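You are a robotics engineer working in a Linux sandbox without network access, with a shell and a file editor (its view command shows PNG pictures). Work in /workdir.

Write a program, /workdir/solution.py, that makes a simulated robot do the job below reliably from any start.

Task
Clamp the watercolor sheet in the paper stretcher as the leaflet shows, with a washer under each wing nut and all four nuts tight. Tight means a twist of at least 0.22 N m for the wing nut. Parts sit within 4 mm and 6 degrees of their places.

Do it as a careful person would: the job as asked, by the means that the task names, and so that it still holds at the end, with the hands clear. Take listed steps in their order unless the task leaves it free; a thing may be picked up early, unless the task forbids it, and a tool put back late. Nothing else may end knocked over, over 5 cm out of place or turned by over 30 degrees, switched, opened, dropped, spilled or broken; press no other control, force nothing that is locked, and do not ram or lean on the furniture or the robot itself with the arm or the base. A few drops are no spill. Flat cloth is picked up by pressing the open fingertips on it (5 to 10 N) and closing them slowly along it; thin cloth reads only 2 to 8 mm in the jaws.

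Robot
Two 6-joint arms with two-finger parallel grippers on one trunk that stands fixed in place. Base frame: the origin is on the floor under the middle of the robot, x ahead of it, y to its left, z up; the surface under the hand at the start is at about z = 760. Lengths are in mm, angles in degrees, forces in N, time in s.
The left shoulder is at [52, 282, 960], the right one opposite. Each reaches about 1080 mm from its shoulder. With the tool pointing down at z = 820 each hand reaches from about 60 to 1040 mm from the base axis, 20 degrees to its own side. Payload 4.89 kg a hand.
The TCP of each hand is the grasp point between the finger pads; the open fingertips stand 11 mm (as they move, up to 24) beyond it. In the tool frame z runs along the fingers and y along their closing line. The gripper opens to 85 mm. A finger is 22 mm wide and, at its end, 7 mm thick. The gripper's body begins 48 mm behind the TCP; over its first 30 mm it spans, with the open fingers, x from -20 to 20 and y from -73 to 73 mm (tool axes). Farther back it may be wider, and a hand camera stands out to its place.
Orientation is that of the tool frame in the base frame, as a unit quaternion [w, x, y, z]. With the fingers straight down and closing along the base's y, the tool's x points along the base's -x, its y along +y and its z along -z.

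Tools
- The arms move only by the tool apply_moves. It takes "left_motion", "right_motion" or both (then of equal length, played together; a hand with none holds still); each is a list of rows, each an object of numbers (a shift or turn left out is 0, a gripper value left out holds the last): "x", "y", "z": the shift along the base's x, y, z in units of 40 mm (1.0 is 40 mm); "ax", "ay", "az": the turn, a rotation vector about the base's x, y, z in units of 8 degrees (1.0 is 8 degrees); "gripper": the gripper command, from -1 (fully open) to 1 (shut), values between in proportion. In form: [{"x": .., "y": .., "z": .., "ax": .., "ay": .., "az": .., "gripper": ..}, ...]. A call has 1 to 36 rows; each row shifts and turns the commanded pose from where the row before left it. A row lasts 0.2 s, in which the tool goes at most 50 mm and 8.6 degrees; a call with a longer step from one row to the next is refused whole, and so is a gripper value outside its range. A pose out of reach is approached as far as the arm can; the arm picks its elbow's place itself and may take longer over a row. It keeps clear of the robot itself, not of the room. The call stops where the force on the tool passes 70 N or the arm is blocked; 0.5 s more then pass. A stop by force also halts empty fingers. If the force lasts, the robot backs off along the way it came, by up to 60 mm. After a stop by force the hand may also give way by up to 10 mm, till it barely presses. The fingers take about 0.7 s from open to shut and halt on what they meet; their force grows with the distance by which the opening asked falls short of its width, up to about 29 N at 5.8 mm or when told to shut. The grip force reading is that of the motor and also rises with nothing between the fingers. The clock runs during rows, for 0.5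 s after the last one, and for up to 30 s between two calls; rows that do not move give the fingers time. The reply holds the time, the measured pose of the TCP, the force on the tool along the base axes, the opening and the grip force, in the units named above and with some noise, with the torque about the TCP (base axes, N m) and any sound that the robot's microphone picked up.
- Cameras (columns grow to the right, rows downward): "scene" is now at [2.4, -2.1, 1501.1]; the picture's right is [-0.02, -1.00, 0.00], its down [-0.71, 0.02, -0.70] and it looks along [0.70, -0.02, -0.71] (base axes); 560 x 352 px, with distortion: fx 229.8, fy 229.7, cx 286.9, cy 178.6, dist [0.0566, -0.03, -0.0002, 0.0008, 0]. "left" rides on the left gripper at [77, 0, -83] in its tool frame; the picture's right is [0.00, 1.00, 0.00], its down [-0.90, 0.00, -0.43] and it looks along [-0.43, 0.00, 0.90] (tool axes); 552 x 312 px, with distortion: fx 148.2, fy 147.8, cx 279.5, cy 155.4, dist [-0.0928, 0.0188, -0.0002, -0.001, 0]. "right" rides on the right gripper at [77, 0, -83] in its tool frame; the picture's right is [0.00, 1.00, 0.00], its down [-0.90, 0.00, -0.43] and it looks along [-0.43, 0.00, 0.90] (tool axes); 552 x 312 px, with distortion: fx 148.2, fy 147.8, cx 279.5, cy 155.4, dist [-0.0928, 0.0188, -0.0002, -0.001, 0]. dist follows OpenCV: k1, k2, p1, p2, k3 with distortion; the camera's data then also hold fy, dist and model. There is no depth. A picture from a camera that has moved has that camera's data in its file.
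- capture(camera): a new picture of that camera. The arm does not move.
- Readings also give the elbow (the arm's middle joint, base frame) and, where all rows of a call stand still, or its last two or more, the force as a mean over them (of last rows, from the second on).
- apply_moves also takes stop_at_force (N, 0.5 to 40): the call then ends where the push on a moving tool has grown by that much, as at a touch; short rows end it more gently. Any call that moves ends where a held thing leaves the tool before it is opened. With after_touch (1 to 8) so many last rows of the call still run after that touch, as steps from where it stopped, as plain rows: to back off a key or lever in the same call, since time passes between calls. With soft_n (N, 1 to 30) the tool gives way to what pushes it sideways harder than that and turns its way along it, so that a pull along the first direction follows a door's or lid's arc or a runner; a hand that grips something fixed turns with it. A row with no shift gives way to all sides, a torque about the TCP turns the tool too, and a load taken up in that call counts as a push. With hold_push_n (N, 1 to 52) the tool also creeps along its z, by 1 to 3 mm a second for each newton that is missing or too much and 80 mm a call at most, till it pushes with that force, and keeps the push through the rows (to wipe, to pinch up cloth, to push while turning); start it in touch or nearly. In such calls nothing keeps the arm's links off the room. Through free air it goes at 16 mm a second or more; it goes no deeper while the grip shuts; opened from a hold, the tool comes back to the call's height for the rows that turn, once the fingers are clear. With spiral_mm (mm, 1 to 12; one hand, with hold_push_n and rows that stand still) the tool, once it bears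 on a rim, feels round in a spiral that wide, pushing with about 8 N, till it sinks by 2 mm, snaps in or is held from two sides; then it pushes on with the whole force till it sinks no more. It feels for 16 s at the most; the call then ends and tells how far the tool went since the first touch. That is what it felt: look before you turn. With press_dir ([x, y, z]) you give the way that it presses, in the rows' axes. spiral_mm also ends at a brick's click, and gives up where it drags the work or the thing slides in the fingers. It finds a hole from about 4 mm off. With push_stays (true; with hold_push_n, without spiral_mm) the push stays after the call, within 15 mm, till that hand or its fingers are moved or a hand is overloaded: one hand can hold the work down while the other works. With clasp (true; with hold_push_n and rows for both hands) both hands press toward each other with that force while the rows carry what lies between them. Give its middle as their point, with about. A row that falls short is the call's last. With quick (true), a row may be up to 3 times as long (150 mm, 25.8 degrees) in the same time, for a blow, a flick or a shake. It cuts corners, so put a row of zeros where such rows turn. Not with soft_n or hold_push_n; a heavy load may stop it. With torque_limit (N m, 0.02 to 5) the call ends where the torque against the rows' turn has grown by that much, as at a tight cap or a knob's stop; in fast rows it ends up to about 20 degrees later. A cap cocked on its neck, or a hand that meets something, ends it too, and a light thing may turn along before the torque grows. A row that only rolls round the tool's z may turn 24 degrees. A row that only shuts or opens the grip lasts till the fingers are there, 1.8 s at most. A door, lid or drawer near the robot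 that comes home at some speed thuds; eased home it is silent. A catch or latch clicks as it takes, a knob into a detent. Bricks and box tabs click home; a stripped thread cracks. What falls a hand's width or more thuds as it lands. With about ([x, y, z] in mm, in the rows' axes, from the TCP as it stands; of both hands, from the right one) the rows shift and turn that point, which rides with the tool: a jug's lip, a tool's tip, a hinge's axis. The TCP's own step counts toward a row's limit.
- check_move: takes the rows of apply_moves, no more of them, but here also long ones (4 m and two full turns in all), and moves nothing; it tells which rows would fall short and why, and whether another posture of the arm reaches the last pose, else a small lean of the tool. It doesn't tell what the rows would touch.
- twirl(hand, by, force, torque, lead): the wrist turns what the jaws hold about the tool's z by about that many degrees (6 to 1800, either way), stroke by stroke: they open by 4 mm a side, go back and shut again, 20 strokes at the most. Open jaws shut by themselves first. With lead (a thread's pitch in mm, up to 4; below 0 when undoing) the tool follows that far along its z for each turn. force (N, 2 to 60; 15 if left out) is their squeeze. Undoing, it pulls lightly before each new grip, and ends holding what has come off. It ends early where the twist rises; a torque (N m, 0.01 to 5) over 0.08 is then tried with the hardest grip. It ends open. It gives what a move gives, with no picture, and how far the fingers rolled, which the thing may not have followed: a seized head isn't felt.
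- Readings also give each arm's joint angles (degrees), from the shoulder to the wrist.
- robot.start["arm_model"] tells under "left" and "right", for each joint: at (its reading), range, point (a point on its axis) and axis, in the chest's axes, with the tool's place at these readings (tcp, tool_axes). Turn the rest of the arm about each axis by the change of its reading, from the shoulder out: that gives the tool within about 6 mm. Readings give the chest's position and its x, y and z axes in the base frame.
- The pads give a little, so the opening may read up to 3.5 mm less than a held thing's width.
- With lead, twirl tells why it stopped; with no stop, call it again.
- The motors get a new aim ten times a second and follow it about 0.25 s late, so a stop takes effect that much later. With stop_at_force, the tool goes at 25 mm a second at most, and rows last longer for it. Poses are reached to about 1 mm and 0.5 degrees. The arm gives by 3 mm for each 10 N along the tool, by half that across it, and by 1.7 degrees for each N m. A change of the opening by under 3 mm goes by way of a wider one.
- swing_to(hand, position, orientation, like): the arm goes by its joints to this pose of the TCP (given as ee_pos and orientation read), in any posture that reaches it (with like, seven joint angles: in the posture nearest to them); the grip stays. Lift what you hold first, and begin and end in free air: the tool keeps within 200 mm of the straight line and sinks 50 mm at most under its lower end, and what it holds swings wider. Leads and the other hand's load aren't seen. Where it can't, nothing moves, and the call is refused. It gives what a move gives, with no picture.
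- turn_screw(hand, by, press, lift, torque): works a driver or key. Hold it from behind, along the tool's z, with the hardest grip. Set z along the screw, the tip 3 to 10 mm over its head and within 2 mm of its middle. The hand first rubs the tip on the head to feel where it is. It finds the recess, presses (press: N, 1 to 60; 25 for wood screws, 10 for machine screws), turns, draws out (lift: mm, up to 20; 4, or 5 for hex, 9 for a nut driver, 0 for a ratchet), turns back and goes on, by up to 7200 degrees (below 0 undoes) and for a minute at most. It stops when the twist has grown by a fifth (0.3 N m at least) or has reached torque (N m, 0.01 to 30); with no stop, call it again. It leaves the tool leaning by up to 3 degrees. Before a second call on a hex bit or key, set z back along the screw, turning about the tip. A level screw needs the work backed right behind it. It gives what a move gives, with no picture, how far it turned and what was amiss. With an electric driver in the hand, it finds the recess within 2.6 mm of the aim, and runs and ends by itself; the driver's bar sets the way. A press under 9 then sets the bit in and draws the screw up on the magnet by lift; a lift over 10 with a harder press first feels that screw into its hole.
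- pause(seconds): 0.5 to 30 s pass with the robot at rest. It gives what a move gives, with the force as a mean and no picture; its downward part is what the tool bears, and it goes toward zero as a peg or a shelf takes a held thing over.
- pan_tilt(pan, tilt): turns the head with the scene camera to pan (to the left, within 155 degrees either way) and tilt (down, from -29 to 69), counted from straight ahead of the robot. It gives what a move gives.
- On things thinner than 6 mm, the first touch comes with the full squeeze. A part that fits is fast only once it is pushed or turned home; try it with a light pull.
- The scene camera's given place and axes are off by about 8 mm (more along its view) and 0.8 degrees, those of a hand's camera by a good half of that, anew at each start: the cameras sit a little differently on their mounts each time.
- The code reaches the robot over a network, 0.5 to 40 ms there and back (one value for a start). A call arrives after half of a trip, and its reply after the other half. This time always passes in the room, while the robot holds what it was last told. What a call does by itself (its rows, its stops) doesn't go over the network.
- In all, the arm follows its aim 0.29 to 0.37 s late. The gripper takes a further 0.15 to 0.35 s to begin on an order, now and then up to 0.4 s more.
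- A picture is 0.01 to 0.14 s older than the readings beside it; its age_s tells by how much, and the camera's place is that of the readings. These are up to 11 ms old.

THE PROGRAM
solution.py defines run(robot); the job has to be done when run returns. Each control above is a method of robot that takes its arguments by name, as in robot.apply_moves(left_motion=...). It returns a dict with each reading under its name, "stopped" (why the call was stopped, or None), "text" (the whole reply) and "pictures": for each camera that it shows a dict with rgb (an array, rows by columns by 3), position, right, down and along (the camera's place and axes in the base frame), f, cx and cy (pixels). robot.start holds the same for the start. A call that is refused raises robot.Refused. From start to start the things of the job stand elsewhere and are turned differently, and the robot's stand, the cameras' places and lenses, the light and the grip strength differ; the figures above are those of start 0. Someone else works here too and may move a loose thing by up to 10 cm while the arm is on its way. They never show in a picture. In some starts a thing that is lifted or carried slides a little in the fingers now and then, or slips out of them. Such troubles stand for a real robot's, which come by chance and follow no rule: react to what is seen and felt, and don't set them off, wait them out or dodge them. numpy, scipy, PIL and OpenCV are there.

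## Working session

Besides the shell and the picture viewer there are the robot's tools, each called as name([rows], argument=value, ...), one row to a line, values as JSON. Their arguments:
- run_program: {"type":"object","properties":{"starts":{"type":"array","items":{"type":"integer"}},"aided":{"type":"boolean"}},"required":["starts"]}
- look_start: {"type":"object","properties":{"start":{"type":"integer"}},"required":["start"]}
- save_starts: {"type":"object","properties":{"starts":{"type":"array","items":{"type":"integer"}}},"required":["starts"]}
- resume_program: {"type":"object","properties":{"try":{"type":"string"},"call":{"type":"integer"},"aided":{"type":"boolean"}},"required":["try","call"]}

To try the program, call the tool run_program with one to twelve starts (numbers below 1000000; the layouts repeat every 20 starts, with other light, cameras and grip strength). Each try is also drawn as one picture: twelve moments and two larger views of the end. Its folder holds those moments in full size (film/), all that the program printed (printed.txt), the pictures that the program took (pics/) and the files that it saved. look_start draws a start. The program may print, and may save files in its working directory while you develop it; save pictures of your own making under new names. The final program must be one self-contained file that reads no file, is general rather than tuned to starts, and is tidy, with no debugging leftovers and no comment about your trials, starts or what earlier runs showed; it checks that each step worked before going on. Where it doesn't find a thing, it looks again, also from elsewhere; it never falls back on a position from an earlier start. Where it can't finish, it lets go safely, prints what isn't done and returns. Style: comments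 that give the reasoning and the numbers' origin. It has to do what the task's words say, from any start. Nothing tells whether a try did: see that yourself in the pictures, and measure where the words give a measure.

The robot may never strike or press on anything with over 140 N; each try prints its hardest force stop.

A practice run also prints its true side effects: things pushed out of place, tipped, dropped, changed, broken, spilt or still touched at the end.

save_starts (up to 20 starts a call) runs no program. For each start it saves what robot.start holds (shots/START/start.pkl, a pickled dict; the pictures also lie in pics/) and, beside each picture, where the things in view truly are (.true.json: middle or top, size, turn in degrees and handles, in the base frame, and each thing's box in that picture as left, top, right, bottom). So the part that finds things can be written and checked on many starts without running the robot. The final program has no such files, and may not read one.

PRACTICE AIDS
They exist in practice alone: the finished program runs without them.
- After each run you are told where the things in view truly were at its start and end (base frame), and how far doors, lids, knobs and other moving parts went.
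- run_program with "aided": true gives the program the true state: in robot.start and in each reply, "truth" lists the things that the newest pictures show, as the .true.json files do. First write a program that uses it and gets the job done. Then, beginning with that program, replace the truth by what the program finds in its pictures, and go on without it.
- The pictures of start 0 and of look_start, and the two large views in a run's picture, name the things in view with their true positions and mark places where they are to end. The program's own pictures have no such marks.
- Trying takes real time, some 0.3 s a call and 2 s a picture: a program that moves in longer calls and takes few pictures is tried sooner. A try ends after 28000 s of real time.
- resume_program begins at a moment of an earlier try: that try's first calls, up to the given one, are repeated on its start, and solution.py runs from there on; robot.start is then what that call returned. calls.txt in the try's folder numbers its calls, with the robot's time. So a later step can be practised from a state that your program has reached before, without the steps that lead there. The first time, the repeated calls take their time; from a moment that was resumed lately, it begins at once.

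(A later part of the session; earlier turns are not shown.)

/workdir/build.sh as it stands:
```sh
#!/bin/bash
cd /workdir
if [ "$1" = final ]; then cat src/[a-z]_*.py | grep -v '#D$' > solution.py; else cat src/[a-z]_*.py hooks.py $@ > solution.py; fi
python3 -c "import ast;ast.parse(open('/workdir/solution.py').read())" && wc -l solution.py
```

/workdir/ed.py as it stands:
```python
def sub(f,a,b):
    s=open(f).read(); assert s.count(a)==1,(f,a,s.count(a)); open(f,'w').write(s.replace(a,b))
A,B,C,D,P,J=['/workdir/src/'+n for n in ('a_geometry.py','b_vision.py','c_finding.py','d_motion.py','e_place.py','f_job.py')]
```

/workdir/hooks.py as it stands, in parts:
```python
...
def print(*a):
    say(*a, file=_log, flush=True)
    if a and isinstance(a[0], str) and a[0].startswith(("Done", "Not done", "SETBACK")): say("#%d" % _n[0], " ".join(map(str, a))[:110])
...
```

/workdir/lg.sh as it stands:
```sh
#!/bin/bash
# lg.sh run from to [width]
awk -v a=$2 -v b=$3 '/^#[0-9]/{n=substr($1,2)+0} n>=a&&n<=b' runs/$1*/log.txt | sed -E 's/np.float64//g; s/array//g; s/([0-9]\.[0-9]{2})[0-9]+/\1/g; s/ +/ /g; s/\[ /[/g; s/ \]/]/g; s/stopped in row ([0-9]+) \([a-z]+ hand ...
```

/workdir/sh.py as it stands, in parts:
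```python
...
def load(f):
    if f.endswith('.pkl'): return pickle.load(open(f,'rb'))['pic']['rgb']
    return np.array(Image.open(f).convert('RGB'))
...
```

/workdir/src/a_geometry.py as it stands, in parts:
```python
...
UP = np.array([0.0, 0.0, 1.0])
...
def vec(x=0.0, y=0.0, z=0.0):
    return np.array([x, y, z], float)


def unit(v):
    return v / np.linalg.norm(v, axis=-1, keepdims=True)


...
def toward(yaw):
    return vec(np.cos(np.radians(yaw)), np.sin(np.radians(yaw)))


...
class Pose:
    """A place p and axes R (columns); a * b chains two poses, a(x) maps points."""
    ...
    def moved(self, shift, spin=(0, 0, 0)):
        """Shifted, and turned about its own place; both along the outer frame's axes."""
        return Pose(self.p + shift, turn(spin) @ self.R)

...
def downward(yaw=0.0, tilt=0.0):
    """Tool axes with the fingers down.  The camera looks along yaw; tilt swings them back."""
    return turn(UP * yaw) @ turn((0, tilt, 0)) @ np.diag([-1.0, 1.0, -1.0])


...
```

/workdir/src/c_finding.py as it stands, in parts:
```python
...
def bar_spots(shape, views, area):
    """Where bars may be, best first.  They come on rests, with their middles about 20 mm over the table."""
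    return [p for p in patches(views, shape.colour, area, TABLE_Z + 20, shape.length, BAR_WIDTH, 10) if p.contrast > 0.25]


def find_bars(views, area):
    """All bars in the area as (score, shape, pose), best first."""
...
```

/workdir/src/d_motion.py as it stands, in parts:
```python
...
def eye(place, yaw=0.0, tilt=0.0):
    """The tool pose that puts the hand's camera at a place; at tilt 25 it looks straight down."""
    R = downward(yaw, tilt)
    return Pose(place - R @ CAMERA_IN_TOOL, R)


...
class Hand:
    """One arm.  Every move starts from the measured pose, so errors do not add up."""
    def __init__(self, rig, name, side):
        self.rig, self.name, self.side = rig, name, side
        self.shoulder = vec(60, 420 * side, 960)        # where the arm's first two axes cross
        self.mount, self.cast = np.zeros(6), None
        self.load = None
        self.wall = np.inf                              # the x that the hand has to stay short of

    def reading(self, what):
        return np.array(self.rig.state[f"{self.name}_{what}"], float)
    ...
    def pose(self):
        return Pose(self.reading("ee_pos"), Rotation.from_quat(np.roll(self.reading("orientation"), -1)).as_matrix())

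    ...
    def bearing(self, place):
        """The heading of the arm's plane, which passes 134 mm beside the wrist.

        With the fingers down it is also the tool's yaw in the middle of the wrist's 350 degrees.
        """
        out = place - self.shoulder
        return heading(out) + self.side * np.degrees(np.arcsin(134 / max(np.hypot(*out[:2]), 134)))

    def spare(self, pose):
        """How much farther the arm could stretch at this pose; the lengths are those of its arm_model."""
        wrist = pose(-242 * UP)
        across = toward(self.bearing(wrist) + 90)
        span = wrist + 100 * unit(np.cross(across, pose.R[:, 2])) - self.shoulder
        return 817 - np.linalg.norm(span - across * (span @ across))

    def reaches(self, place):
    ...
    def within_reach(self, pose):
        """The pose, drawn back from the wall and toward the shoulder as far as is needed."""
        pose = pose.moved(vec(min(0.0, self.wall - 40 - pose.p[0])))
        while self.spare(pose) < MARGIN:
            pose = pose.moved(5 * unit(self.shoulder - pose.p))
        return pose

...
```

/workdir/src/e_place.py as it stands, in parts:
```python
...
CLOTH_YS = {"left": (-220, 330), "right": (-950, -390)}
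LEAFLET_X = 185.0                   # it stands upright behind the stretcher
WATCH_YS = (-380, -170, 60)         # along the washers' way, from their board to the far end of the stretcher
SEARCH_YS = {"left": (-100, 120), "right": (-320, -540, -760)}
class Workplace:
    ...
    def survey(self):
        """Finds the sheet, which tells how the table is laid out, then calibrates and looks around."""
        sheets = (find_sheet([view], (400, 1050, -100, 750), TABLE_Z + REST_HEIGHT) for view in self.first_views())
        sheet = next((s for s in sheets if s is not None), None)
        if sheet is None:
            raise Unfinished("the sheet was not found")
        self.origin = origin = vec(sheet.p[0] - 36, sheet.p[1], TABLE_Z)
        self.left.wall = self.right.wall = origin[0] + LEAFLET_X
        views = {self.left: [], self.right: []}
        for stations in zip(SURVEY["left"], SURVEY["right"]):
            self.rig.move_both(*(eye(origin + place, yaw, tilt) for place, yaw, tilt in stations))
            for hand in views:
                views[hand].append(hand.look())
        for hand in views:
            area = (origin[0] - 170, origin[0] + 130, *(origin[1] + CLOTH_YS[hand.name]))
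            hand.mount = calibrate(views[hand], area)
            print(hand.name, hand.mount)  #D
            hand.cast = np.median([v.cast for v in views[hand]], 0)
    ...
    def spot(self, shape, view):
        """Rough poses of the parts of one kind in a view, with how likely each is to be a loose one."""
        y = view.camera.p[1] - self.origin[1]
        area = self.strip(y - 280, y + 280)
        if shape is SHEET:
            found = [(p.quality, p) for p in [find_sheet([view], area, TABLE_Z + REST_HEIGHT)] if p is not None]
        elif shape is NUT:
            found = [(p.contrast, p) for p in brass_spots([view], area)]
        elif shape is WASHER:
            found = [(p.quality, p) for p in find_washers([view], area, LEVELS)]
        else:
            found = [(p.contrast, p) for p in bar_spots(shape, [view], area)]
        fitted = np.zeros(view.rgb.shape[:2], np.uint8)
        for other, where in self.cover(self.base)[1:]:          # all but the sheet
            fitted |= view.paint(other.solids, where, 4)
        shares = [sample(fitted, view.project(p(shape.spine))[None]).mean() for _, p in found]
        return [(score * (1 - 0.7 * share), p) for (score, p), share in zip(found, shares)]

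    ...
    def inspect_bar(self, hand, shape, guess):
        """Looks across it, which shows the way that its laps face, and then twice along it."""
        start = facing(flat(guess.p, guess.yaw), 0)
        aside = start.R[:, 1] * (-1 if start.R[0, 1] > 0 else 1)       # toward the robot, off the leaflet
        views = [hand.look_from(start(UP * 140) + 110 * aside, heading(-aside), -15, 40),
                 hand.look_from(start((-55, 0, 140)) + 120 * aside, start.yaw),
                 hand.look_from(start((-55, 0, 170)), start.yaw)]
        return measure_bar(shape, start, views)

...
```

```bash
cd /workdir && ./lg.sh 028_start274 123 131 260; ./lg.sh 028_start274 47 72 170
```

```text
#123 t210 r n4 [761.4 -176.8 867.] yaw -88.2 lean 0.0 F [0.2 -0.8 0.3] T [-0.02 0.04 0.02] w 39.8 
#124 look right
locate short bar [760.25 -153.47 780.] -> None
#125 t221 r n24 [677.6 -486.8 858.8] yaw 86.1 lean 15.0 F [-0.2 -0.4 -0.2] T [-0.03 0. -0.01] w 39.8 
#126 look right
#127 t222 r n1 [677.3 -486.7 868.1] yaw 86.1 lean 15.0 F [-0.6 0.3 0.7] T [0.01 -0.01 -0.01] w 39.8 
#128 t225 r n13 [685.1 -530.8 867.7] yaw 34.7 lean 7.1 F [-0.1 0.2 -0.1] T [0.03 0. 0.05] w 39.8 STOP9 arm was blocked (forearm on something outside); the commanded pos 
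#129 t228 r n10 [801.1 -152.3 860.] yaw -1.9 lean 15.1 F [0.5 0.3 0.2] T [0.02 0.02 -0.01] w 39.8 
#130 look right
#131 t228 r n1 [801.1 -152.7 867.5] yaw -1.9 lean 15.1 F [0.6 -0.5 0.3] T [0.02 0.01 0.] w 39.8 
#47 look right
 base fits [(([748.58, 78.76]), 90.22, (0.8)), (([748.58, 78.77]), 90.21, (0.79))]
 holes 1.2 [20. 20. 20. 20.] 0.85 0.85
== a short bar
#48 t95 r n13 [678.3 -424.4 845.9] yaw 85.3 lean 15.4 F [-0.8 -0.4 0.4] T [0.01 0.02 -0.03] w 40.0 
#49 look right
#50 t96 r n1 [678.5 -425.3 867.2] yaw 85.3 lean 15.3 F [-0.1 0. 0.] T [0.01 0.07 0.01] w 40.0 
#51 t99 r n13 [691. -531. 824.2] yaw -4.9 lean 0.1 F [0.6 -0.3 -0.5] T [0. 0.05 -0.03] w 40.0 
#52 look right
#53 t100 r n1 [690.6 -531.4 868.6] yaw -4.9 lean 0.0 F [-0.4 -0.1 -0.6] T [-0.02 -0.03 -0.02] w 40.0 
#54 t102 r n4 [701.7 -412.7 854.] yaw -4.9 lean 0.1 F [-0.3 -0.5 -0.2] T [-0.03 -0.02 -0.02] w 40.0 
#55 look right
locate short bar [679.78 -410.42 766.47] -> (([679.96, -409.78, 766.51]), -5.0, 0.0)
#56 t108 r n1 [701.7 -413. 868.1] yaw -4.9 lean 0.0 F [0.2 -0.1 0.2] T [-0.02 -0.02 0.02] w 40.0 
#57 t109 r n3 [670.6 -408.4 847.9] yaw -5.3 lean 10.0 F [-0.7 -0.3 0.] T [0. 0.02 0.01] w 40.0 
#58 t111 r n1 [671.4 -409.4 815.7] yaw -4.8 lean 9.9 F [-0.3 0.2 0.7] T [0. 0.01 0.] w 40.0 {saf6} 
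#59 look right
take short bar [-2.18 -3.52 0.03] 0.12
SETBACK the short bar has been moved
#60 t112 r n4 [667.5 -408.5 840.4] yaw -4.8 lean 9.9 F [-0.2 0.4 -1.2] T [0.04 -0.04 -0.03] w 40.0 
#61 t113 r n1 [666.9 -408.7 868.5] yaw -4.8 lean 9.9 F [-0.5 0.5 0.3] T [0. 0.01 -0.01] w 40.0 
#62 t116 r n12 [786.4 79.3 937.9] yaw 0.3 lean 0.4 F [0.3 0.7 0.1] T [-0.06 -0.02 0.01] w 40.0 
#63 look right
 base fits [(([748.5 , 78.88]), 90.23, (0.77)), (([748.5 , 78.88]), 90.22, (0.77))]
CHECK short bar 0.07 [0.74 -0.54 0.] False
#64 t120 r n13 [678.2 -424.3 845.9] yaw 84.8 lean 14.9 F [-0.1 -0.6 0.1] T [0.01 0.03 0.] w 40.0 
#65 look right
#66 t121 r n1 [677.9 -423.5 868.3] yaw 84.8 lean 14.9 F [0.2 -0.6 0.1] T [0. 0.01 -0.01] w 40.0 
#67 t125 r n13 [691.4 -531.2 823.] yaw -4.9 lean 0.2 F [0.3 0.5 0.2] T [0.05 0.01 0.] w 40.0 
#68 look right
#69 t126 r n1 [689.7 -531.8 867.9] yaw -4.9 lean 0.1 F [-0.4 -0.7 0.9] T [-0.01 0.01 -0.02] w 40.0 
#70 t128 r n4 [703. -411.1 854.1] yaw -4.9 lean 0.3 F [0.7 -0.4 -0.2] T [0.01 -0.02 0.03] w 40.0 
#71 look right
locate short bar [679.96 -409.78 766.51] -> None
#72 t133 r n1 [702.8 -411.2 867.5] yaw -4.9 lean 0.2 F [0.6 -0.6 0.3] T [-0.02 0.04 -0.05] w 40.0 
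```

```bash
cd /workdir && grep -n "^#128 " runs/028_start274/log.txt; sed -n 128,130p runs/028_start274/calls.txt | cut -c1-400; ls runs/028_start274 | grep -v pkl; ls runs/028_start274/film; grep -l "blocked" runs/*/log.txt; grep -h "blocked" runs/*/log.txt | cut -c1-250
```

```text
168:#128 t225 r n13 [ 685.1 -530.8  867.7] yaw 34.7 lean 7.1 F [-0.1  0.2 -0.1] T [0.03 0.   0.05] w 39.8  stopped in row 9 (right hand): the arm was blocked (forearm on something outside); the commanded pos 
128 224.7 s apply_moves
129 227.5 s apply_moves
130 227.5 s capture
calls.txt
film
film.png
log.txt
pics
printed.txt
solution.py
00_0s.png
01_50s.png
02_74s.png
03_92s.png
04_116s.png
05_149s.png
06_177s.png
07_232s.png
08_273s.png
09_323s.png
10_414s.png
11_461s.png
runs/011_start69/log.txt
runs/020_start129/log.txt
runs/020_start136/log.txt
runs/021_start149/log.txt
runs/021_start151/log.txt
runs/028_start270/log.txt
runs/028_start274/log.txt
#345 t500 r n10 [ 629.9 -747.9  880.6] yaw -5.7 lean 2.9 F [ 0.8 -0.3  0.3] T [0.02 0.   0.  ] w 40.5  stopped in row 9 (right hand): the arm was blocked (forearm on something outside); the commanded pos 
#323 t454 r n4 [ 633.9 -746.7  863.9] yaw 7.3 lean 0.4 F [0.2 0.1 1. ] T [-0.02  0.01 -0.03] w 40.2  stopped in row 4 (right hand): the arm was blocked (forearm on something outside); the commanded pos 
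#88 t128 r n15 [ 616.1 -688.3  870. ] yaw 13.1 lean 0.7 F [ 0.4 -0.4  0.4] T [ 0.02  0.01 -0.01] w 40.0  stopped in row 14 (right hand): the arm was blocked (forearm on something outside); the commanded po 
#82 t137 r n17 [ 555.  -708.8  868. ] yaw 74.8 lean 14.9 F [0.1 0.2 0.2] T [-0.02  0.   -0.01] w 40.0  stopped in row 17 (right hand): the arm was blocked (forearm on something outside); the commanded po 
#194 t304 r n18 [ 612.2 -705.1  872.7] yaw 79.5 lean 14.3 F [ 0.1  0.6 -0.2] T [-0.04 -0.02  0.  ] w 39.8  stopped in row 18 (right hand): the arm was blocked (forearm on something outside); the commanded po 
#419 t670 r n18 [ 765.4 -559.3  883.4] yaw -15.9 lean 0.4 F [ 0.3 -0.8 -0.5] T [ 0.02 -0.04  0.  ] w 20.0  stopped in row 16 (right hand): the arm was blocked (forearm on something outside); the commanded po 
#128 t225 r n13 [ 685.1 -530.8  867.7] yaw 34.7 lean 7.1 F [-0.1  0.2 -0.1] T [0.03 0.   0.05] w 39.8  stopped in row 9 (right hand): the arm was blocked (forearm on something outside); the commanded pos 
```

View /workdir/runs/028_start274/film.png

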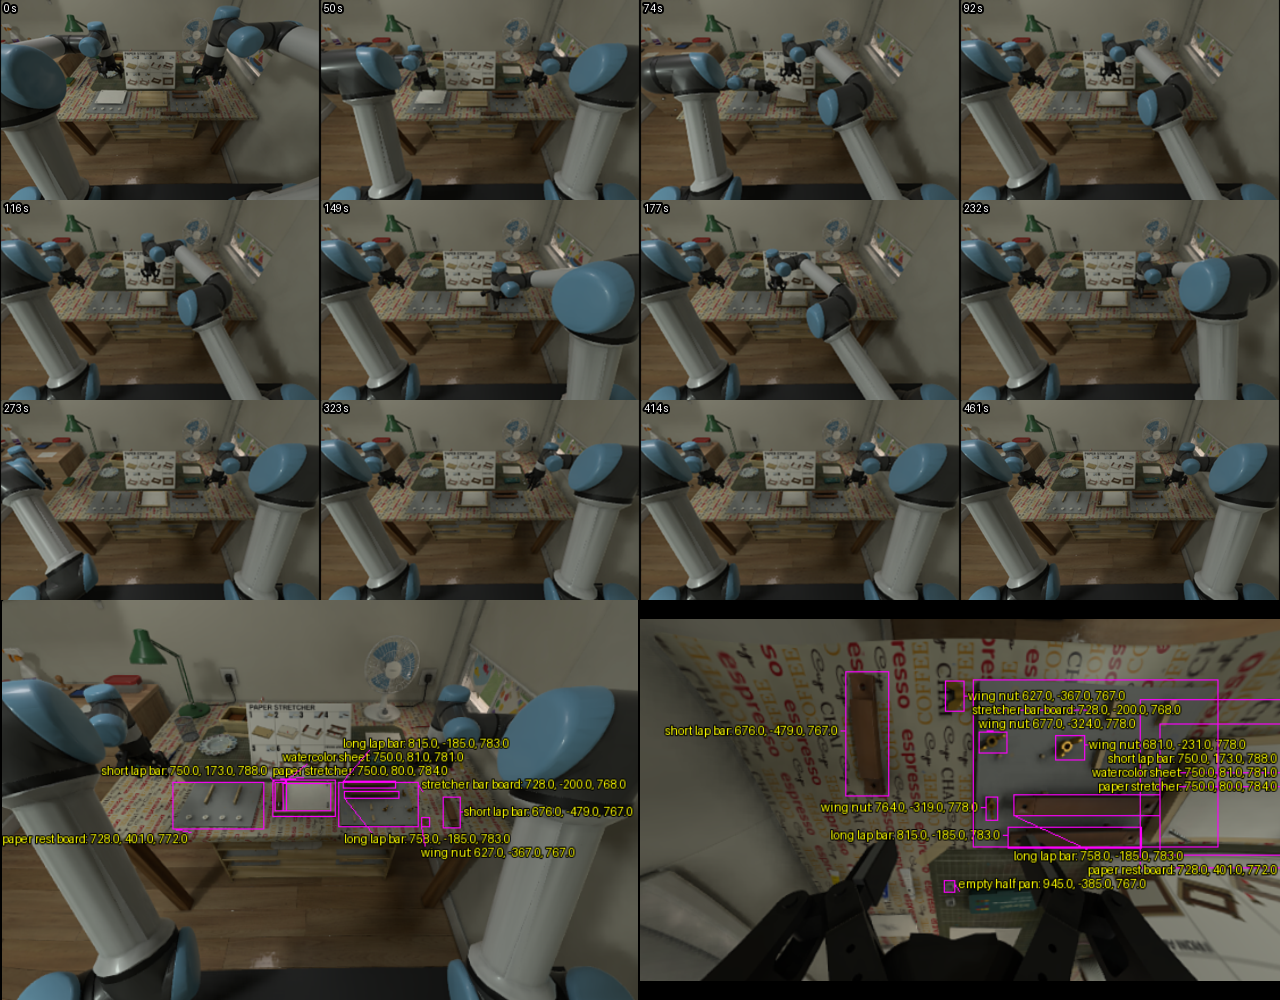

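```bash
cd /workdir && cat > t51.py <<'EOF'
from dev import *
import re
exec(open('src/d_motion.py').read())
h=Hand(None,'right',-1)
def E(pose):
    wrist = pose(-242 * UP); across = toward(h.bearing(wrist) + 90)
    span = wrist + 100 * unit(np.cross(across, pose.R[:, 2])) - h.shoulder
    return h.shoulder+span - across * (span @ across), across
rows=[]
for f in sorted(glob.glob('runs/0[12]*/log.txt')):
    L=open(f).read().split('\n'); o=None; worst=None
    for l in L:
        m=re.match(r'locate sheet .*-> \(array\(\[(.*?)\]',l)
        if m and o is None: o=np.array(eval(m[1]))
    s=int(f.split('start')[1].split('/')[0])%20
    T=json.load(open(glob.glob(f'shots/{s}/pics/*scene*.true.json')[0])); T=T if isinstance(T,list) else T['things']
    sh=np.array([t for t in T if t['name']=='watercolor sheet'][0]['centre'])
    ty=round(sh[1]/50)*50
    for l in L:
        m=re.match(r'#(\d+) t\d+ r n\d+ \[(.*?)\] yaw (\S+) lean (\S+)',l)
        if not m: continue
        p=np.array(m[2].split(),float); lean_=float(m[4])
        if p[1]-ty>-850: continue
        e,a=E(Pose(p,downward(float(m[3]),-lean_ if 13<lean_<17 and p[2]<900 or (lean_<8 and 'blocked' in l) else lean_)))
        if 'blocked' in l: print('BLOCK',f[5:18],ty,p,e.round(),round(e[1]-ty),a.round(2))
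        elif lean_<2: rows.append((e[1]-ty,f[5:18],m[1],ty,p,e.round()))
for r in sorted(rows,key=lambda r:r[0])[:25]: print(round(r[0]),*r[1:])
for st in [((-70, -740, 250), 0, 10), ((-30, -790, 210), 80, 15),((-30, -660, 210), -80, 0), ((-100, -760, 150), 0, -25),((-10,-690,240),-70,10)]:
    print([round(E(eye(vec(x,y,760)+st[0],*st[1:]))[0][1]-y) for x in (578,728) for y in (250,400)])
EOF
python3 t51.py
```

```text
BLOCK 011_start69/l 250 [ 629.9 -747.9  880.6] [ 454. -778. 1118.] -1028 [0.67 0.74 0.  ]
BLOCK 020_start129/ 250 [ 633.9 -746.7  863.9] [ 469. -781. 1105.] -1031 [0.66 0.75 0.  ]
BLOCK 020_start136/ 300 [ 616.1 -688.3  870. ] [ 452. -732. 1111.] -1032 [0.62 0.78 0.  ]
BLOCK 021_start149/ 250 [ 555.  -708.8  868. ] [ 373. -782. 1117.] -1032 [0.76 0.65 0.  ]
BLOCK 021_start151/ 250 [ 612.2 -705.1  872.7] [ 437. -790. 1121.] -1040 [0.7  0.71 0.  ]
BLOCK 028_start270/ 400 [ 765.4 -559.3  883.4] [ 621. -646. 1125.] -1046 [0.37 0.93 0.  ]
BLOCK 028_start274/ 400 [ 685.1 -530.8  867.7] [ 514. -628. 1102.] -1028 [0.42 0.91 0.  ]
-1042 019_start106/ 712 350 [ 857.2 -607.   867.8] [ 715. -692. 1110.]
-1041 019_start106/ 710 350 [ 857.9 -605.6  836.1] [ 716. -691. 1079.]
-1031 020_start129/ 324 250 [ 633.7 -746.5  867.9] [ 472. -781. 1110.]
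-1019 024_start214/ 62 400 [ 696.2 -531.3  868.7] [ 555. -619. 1111.]
-1018 028_start274/ 69 400 [ 689.7 -531.8  867.9] [ 547. -618. 1110.]
-1018 016_start74/l 73 400 [ 697.  -530.9  821.6] [ 555. -618. 1064.]
-1018 024_start214/ 60 400 [ 696.8 -530.6  821.9] [ 555. -618. 1064.]
-1018 028_start274/ 67 400 [ 691.4 -531.2  823. ] [ 549. -618. 1065.]
-1018 028_start274/ 53 400 [ 690.6 -531.4  868.6] [ 548. -618. 1111.]
-1018 028_start274/ 51 400 [ 691.  -531.   824.2] [ 548. -618. 1066.]
-1017 023_start194/ 160 400 [ 692.5 -530.   822.7] [ 551. -617. 1065.]
-1017 023_start194/ 162 400 [ 692.9 -529.9  869.2] [ 551. -617. 1112.]
-1017 016_start74/l 75 400 [ 696.5 -529.2  867.3] [ 555. -617. 1110.]
-1014 020_start134/ 84 400 [ 694.2 -526.3  868.8] [ 552. -614. 1111.]
-1014 019_start106/ 306 350 [ 786.9 -578.8  866.6] [ 644. -664. 1109.]
-1013 019_start106/ 304 350 [ 784.8 -578.   827.6] [ 643. -663. 1070.]
-1013 020_start134/ 82 400 [ 694.2 -524.7  825.4] [ 553. -613. 1068.]
-1010 019_start106/ 283 350 [ 781.5 -574.3  868.6] [ 639. -660. 1111.]
-1010 019_start106/ 281 350 [ 781.7 -574.3  837.8] [ 639. -660. 1080.]
-1004 020_start129/ 175 250 [ 604.9 -719.4  845.3] [ 442. -754. 1088.]
-1004 020_start129/ 177 250 [ 603.9 -719.1  868.8] [ 441. -754. 1111.]
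-999 028_start260/ 369 400 [ 734.4 -503.   868. ] [ 598. -599. 1110.]
-998 028_start260/ 367 400 [ 733.4 -502.6  836.9] [ 597. -598. 1079.]
-996 024_start200/ 432 400 [ 736.2 -499.3  864.9] [ 601. -596. 1108.]
-996 024_start200/ 430 400 [ 736.5 -498.9  837.5] [ 601. -596. 1080.]
[-829, -864, -840, -866]
[-777, -812, -786, -812]
[-820, -859, -833, -862]
[-829, -876, -849, -881]
[-864, -900, -878, -905]
```

```bash
cd /workdir && python3 - <<'EOF'
from ed import *
sub(D,'''        self.wall = np.inf                              # the x that the hand has to stay short of
''','''        self.wall = np.inf                              # the x that the hand has to stay short of
        self.side_wall = -np.inf                        # the y that the forearm has to stay left of
''')
sub(D,'''    def spare(self, pose):
        """How much farther the arm could stretch at this pose; the lengths are those of its arm_model."""
        wrist = pose(-242 * UP)
        across = toward(self.bearing(wrist) + 90)
        span = wrist + 100 * unit(np.cross(across, pose.R[:, 2])) - self.shoulder
        return 817 - np.linalg.norm(span - across * (span @ across))
''','''    def span(self, pose):
        """From the shoulder to the forearm's end with the tool at this pose; the lengths are the arm_model's."""
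        wrist = pose(-242 * UP)
        across = toward(self.bearing(wrist) + 90)
        span = wrist + 100 * unit(np.cross(across, pose.R[:, 2])) - self.shoulder
        return span - across * (span @ across)

    def spare(self, pose):
        """How much farther the arm could stretch."""
        return 817 - np.linalg.norm(self.span(pose))
''')
sub(D,'''        """The pose, drawn back from the wall and toward the shoulder as far as is needed."""
        pose = pose.moved(vec(min(0.0, self.wall - 40 - pose.p[0])))
''','''        """The pose, drawn back from the walls and toward the shoulder as far as is needed."""
        pose = pose.moved(vec(min(0.0, self.wall - 40 - pose.p[0])))
        while self.shoulder[1] + self.span(pose)[1] < self.side_wall:
            pose = pose.moved(vec(0, 5))
''')
sub(P,'''LEAFLET_X = 185.0                   # it stands upright behind the stretcher
''','''LEAFLET_X = 185.0                   # it stands behind the stretcher
SIDE_WALL_Y = -1000.0               # the room's wall at the table's right end, less the forearm's radius and 30 mm
''')
sub(P,'''        self.left.wall = self.right.wall = origin[0] + LEAFLET_X
''','''        self.left.wall = self.right.wall = origin[0] + LEAFLET_X
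        self.right.side_wall = origin[1] + SIDE_WALL_Y
''')
sub(P,'''        aside = start.R[:, 1] * (-1 if start.R[0, 1] > 0 else 1)       # toward the robot, off the leaflet
''','''        aside = start.R[:, 1] * (-1 if start.R[:, 1] @ start.p > 0 else 1)     # toward the robot, off the walls
''')
sub(P,'''        else:
            found = [(p.contrast, p) for p in bar_spots(shape, [view], area)]
''','''        else:       # a true bar's outline scores about 1.7; one that lies oddly may show by its colour alone
            found = [(score / 1.7, p) for score, kind, p in find_bars([view], area) if kind is shape]
            found += [(p.contrast, p) for p in bar_spots(shape, [view], area)]
''')
EOF
./lg.sh 028_start277 385 412 200; ./lg.sh 028_start276 612 626 200
```

```text
#385 t532 r n12 [730.6 53.3 937.5] yaw 0.5 lean 0.3 F [0.2 -1.2 -0.7] T [0.05 -0.02 -0.03] w 19.5 
#386 look right
 base fits [(([699. , 51.25]), 90.87, (0.75)), (([699. , 51.28]), 90.86, (0.75))]
#387 t536 r n13 [656.8 -467.8 849.4] yaw 87.0 lean 0.1 F [0.5 0.4 0.1] T [-0.04 -0.03 0.04] w 18.4 
#388 t537 r n1 [655.4 -461.8 826.] yaw 87.0 lean 0.2 F [-0.7 0.4 0.4] T [0.01 -0.03 0.] w 18.4 {saf6} 
#389 look right
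take wing nut [-0.04 -0.83 -0.27] 0.73
#390 t539 r n3 [656.3 -462.2 808.4] yaw 87.0 lean 0.2 F [0.1 -0.4 0.1] T [0.01 0.01 0.] w 18.4 {saf6} 
#391 t540 r n3 [654.1 -461.8 810.2] yaw 87.0 lean 0.3 F [0.6 -1. 0.2] T [0.01 0.01 -0.01] w 18.4 {saf6} 
#392 t541 r n3 [655.2 -463.9 811.2] yaw 87.0 lean 0.2 F [-0.1 0.6 0.1] T [-0.02 0. 0.02] w 18.4 {saf6} 
#393 t542 r n3 [655.4 -463.1 810.2] yaw 87.0 lean 0.3 F [0.1 0. -0.3] T [0.01 0.03 0.02] w 18.4 {saf6} 
#394 t544 r n4 [654.7 -461. 794.5] yaw 87.0 lean 0.4 F [-0.1 0.8 -0.1] T [0.05 -0.02 -0.03] w 18.4 {saf5} 
#395 t545 r n3 [654.5 -462.8 796.6] yaw 87.0 lean 0.4 F [0.7 0.3 0.3] T [-0.04 0.04 0.02] w 18.4 {saf6} 
#396 t546 r n1 [654.6 -462.8 796.7] yaw 87.0 lean 0.4 F [0. 0.3 -0.4] T [0. 0. -0.03] w 3.2 
#397 t547 r n3 [654.5 -464. 821.3] yaw 87.0 lean 0.4 F [0.4 0. 0.1] T [-0.02 0.03 0.01] w 3.2 
#398 t548 r n2 [656.8 -463.5 868.9] yaw 87.0 lean 0.3 F [-1. 0. 0.9] T [0. 0.07 0.] w 3.2 
#399 t552 r n14 [632.8 141.2 873.5] yaw 134.8 lean 0.0 F [0.6 -0.3 -0.2] T [-0.01 -0.02 0.01] w 3.2 
#400 look right
 hover base 0.68 [-0.26 0.77] -0.4
#401 t553 r n1 [635.8 141.4 854.] yaw 134.8 lean 0.0 F [-0.2 0.5 -0.3] T [0. -0.01 0.] w 3.2 {saf6} 
#402 t555 r n3 [640.5 144.1 846.2] yaw 134.8 lean 0.1 F [-0.3 0.8 0.4] T [0. 0. -0.01] w 3.2 {saf6} 
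#403 t556 r n3 [635.7 143.4 845.9] yaw 134.8 lean 0.0 F [-1. 0.9 4.3] T [-0.09 -0.04 -0.04] w 3.8 {saf6} 
#404 t557 r n3 [635.8 143.4 845.9] yaw 134.8 lean 0.1 F [-0.3 2.9 4.7] T [-0.01 -0.03 -0.05] w 3.0 {saf6} 
#405 t559 r n3 [636.6 143.5 845.8] yaw 134.8 lean 0.1 F [3.2 1. 1.] T [0.07 -0.02 -0.04] w 3.0 {saf6} STOP3 touch
SETBACK the right hand was stopped: STOP3 touch
#406 t559 r n1 [636.3 144. 867.8] yaw 134.8 lean 0.0 F [0.9 -0.2 -0.2] T [0.01 -0.02 -0.01] w 3.6 
#407 t563 r n16 [654.2 -462.5 818.7] yaw 86.8 lean 0.5 F [0.3 -0.4 -0.5] T [0.01 0. 0.] w 3.4 
#408 t565 r n6 [654.5 -462.3 801.9] yaw 86.8 lean 0.5 F [-0.1 -0.6 0.] T [-0.01 -0.01 0.] w 3.4 {saf5} STOP6 touch
#409 t566 r n1 [654.5 -462.3 802.1] yaw 86.8 lean 0.5 F [0.5 0. 0.2] T [-0.01 -0.02 -0.01] w 18.1 
#410 t568 r n4 [656.2 -462.3 828.2] yaw 86.8 lean 0.5 F [-0.4 0.5 0.1] T [-0.01 0. 0.05] w 18.1 
#411 t569 r n1 [656.1 -462.6 868.] yaw 86.8 lean 0.5 F [-0.1 0.3 0.1] T [-0.02 -0.03 -0.01] w 18.1 
#412 t572 r n12 [736.1 53. 936.9] yaw 0.9 lean 0.0 F [0.4 0.2 -0.3] T [-0.01 0.01 0.01] w 18.1 
#612 t949 r n1 [780.3 -193.4 866.1] yaw -0.0 lean 0.1 F [0.1 -0.3 -0.3] T [0.04 0. -0.01] w 19.9 
#613 t950 r n5 [721.3 -185.2 847.6] yaw 28.1 lean 0.3 F [-0.2 0.3 -0.2] T [0. 0.03 -0.03] w 17.4 
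#614 t952 r n1 [721.4 -189.2 833.5] yaw 28.0 lean 0.3 F [-0.2 -0.7 1.] T [-0.05 0. 0.01] w 17.4 {saf6} 
#615 look right
take wing nut [0.01 -0.17 -0.24] 0.63
#616 t953 r n3 [720.8 -187.2 818.8] yaw 28.0 lean 0.3 F [0.2 -0.4 -0.4] T [0.01 -0.01 0.] w 17.4 {saf6} 
#617 t954 r n3 [722.1 -189.2 818.6] yaw 28.0 lean 0.3 F [0.1 -0.6 -0.2] T [-0.02 -0.01 0.02] w 17.4 {saf6} 
#618 t956 r n4 [721.2 -189.1 803.3] yaw 28.0 lean 0.6 F [-0.8 0. 0.8] T [-0.02 0.04 -0.01] w 17.4 {saf5} 
#619 t957 r n3 [721.5 -189.2 803.4] yaw 28.0 lean 0.3 F [0.1 0.5 -0.8] T [-0.03 -0.01 -0.01] w 17.4 {saf6} 
#620 t958 r n1 [721.5 -189.2 803.3] yaw 28.0 lean 0.3 F [0.6 -0.4 0.2] T [0. -0.01 0.01] w 3.7 
#621 t960 r n3 [721.9 -189.5 828.6] yaw 28.0 lean 0.3 F [-0.3 -0.3 -0.2] T [-0.02 0. -0.01] w 4.1 
#622 t961 r n1 [721.7 -189.4 865.7] yaw 28.0 lean 0.3 F [0.7 -0.5 0.2] T [0.01 0.02 0.02] w 0.0 STOP1 held thing left the tool; the commanded pose is now the measured 
SETBACK the right hand was stopped: STOP1 held thing left the tool; the commanded pose is now the measured one
#623 t962 r n1 [721.6 -189.3 865.8] yaw 28.0 lean 0.3 F [0.6 0.1 0.9] T [0.01 0.02 0.02] w 18.2 
#624 t964 r n5 [727.5 11.6 937.3] yaw 3.1 lean 0.2 F [0.5 -0.2 0.] T [0.03 0.02 0.02] w 18.2 
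#625 look right
 base fits [(([689.94, 8.81]), 93.22, (0.76)), (([689.95, 8.81]), 93.22, (0.76))]
#626 t966 r n4 [805.1 13.1 867.] yaw 0.1 lean 0.1 F [-0.5 -0.3 0.8] T [0.02 0.02 -0.01] w 19.8 
```

```bash
cd /workdir && ./build.sh drop.py
```

```text
2002 solution.py
```

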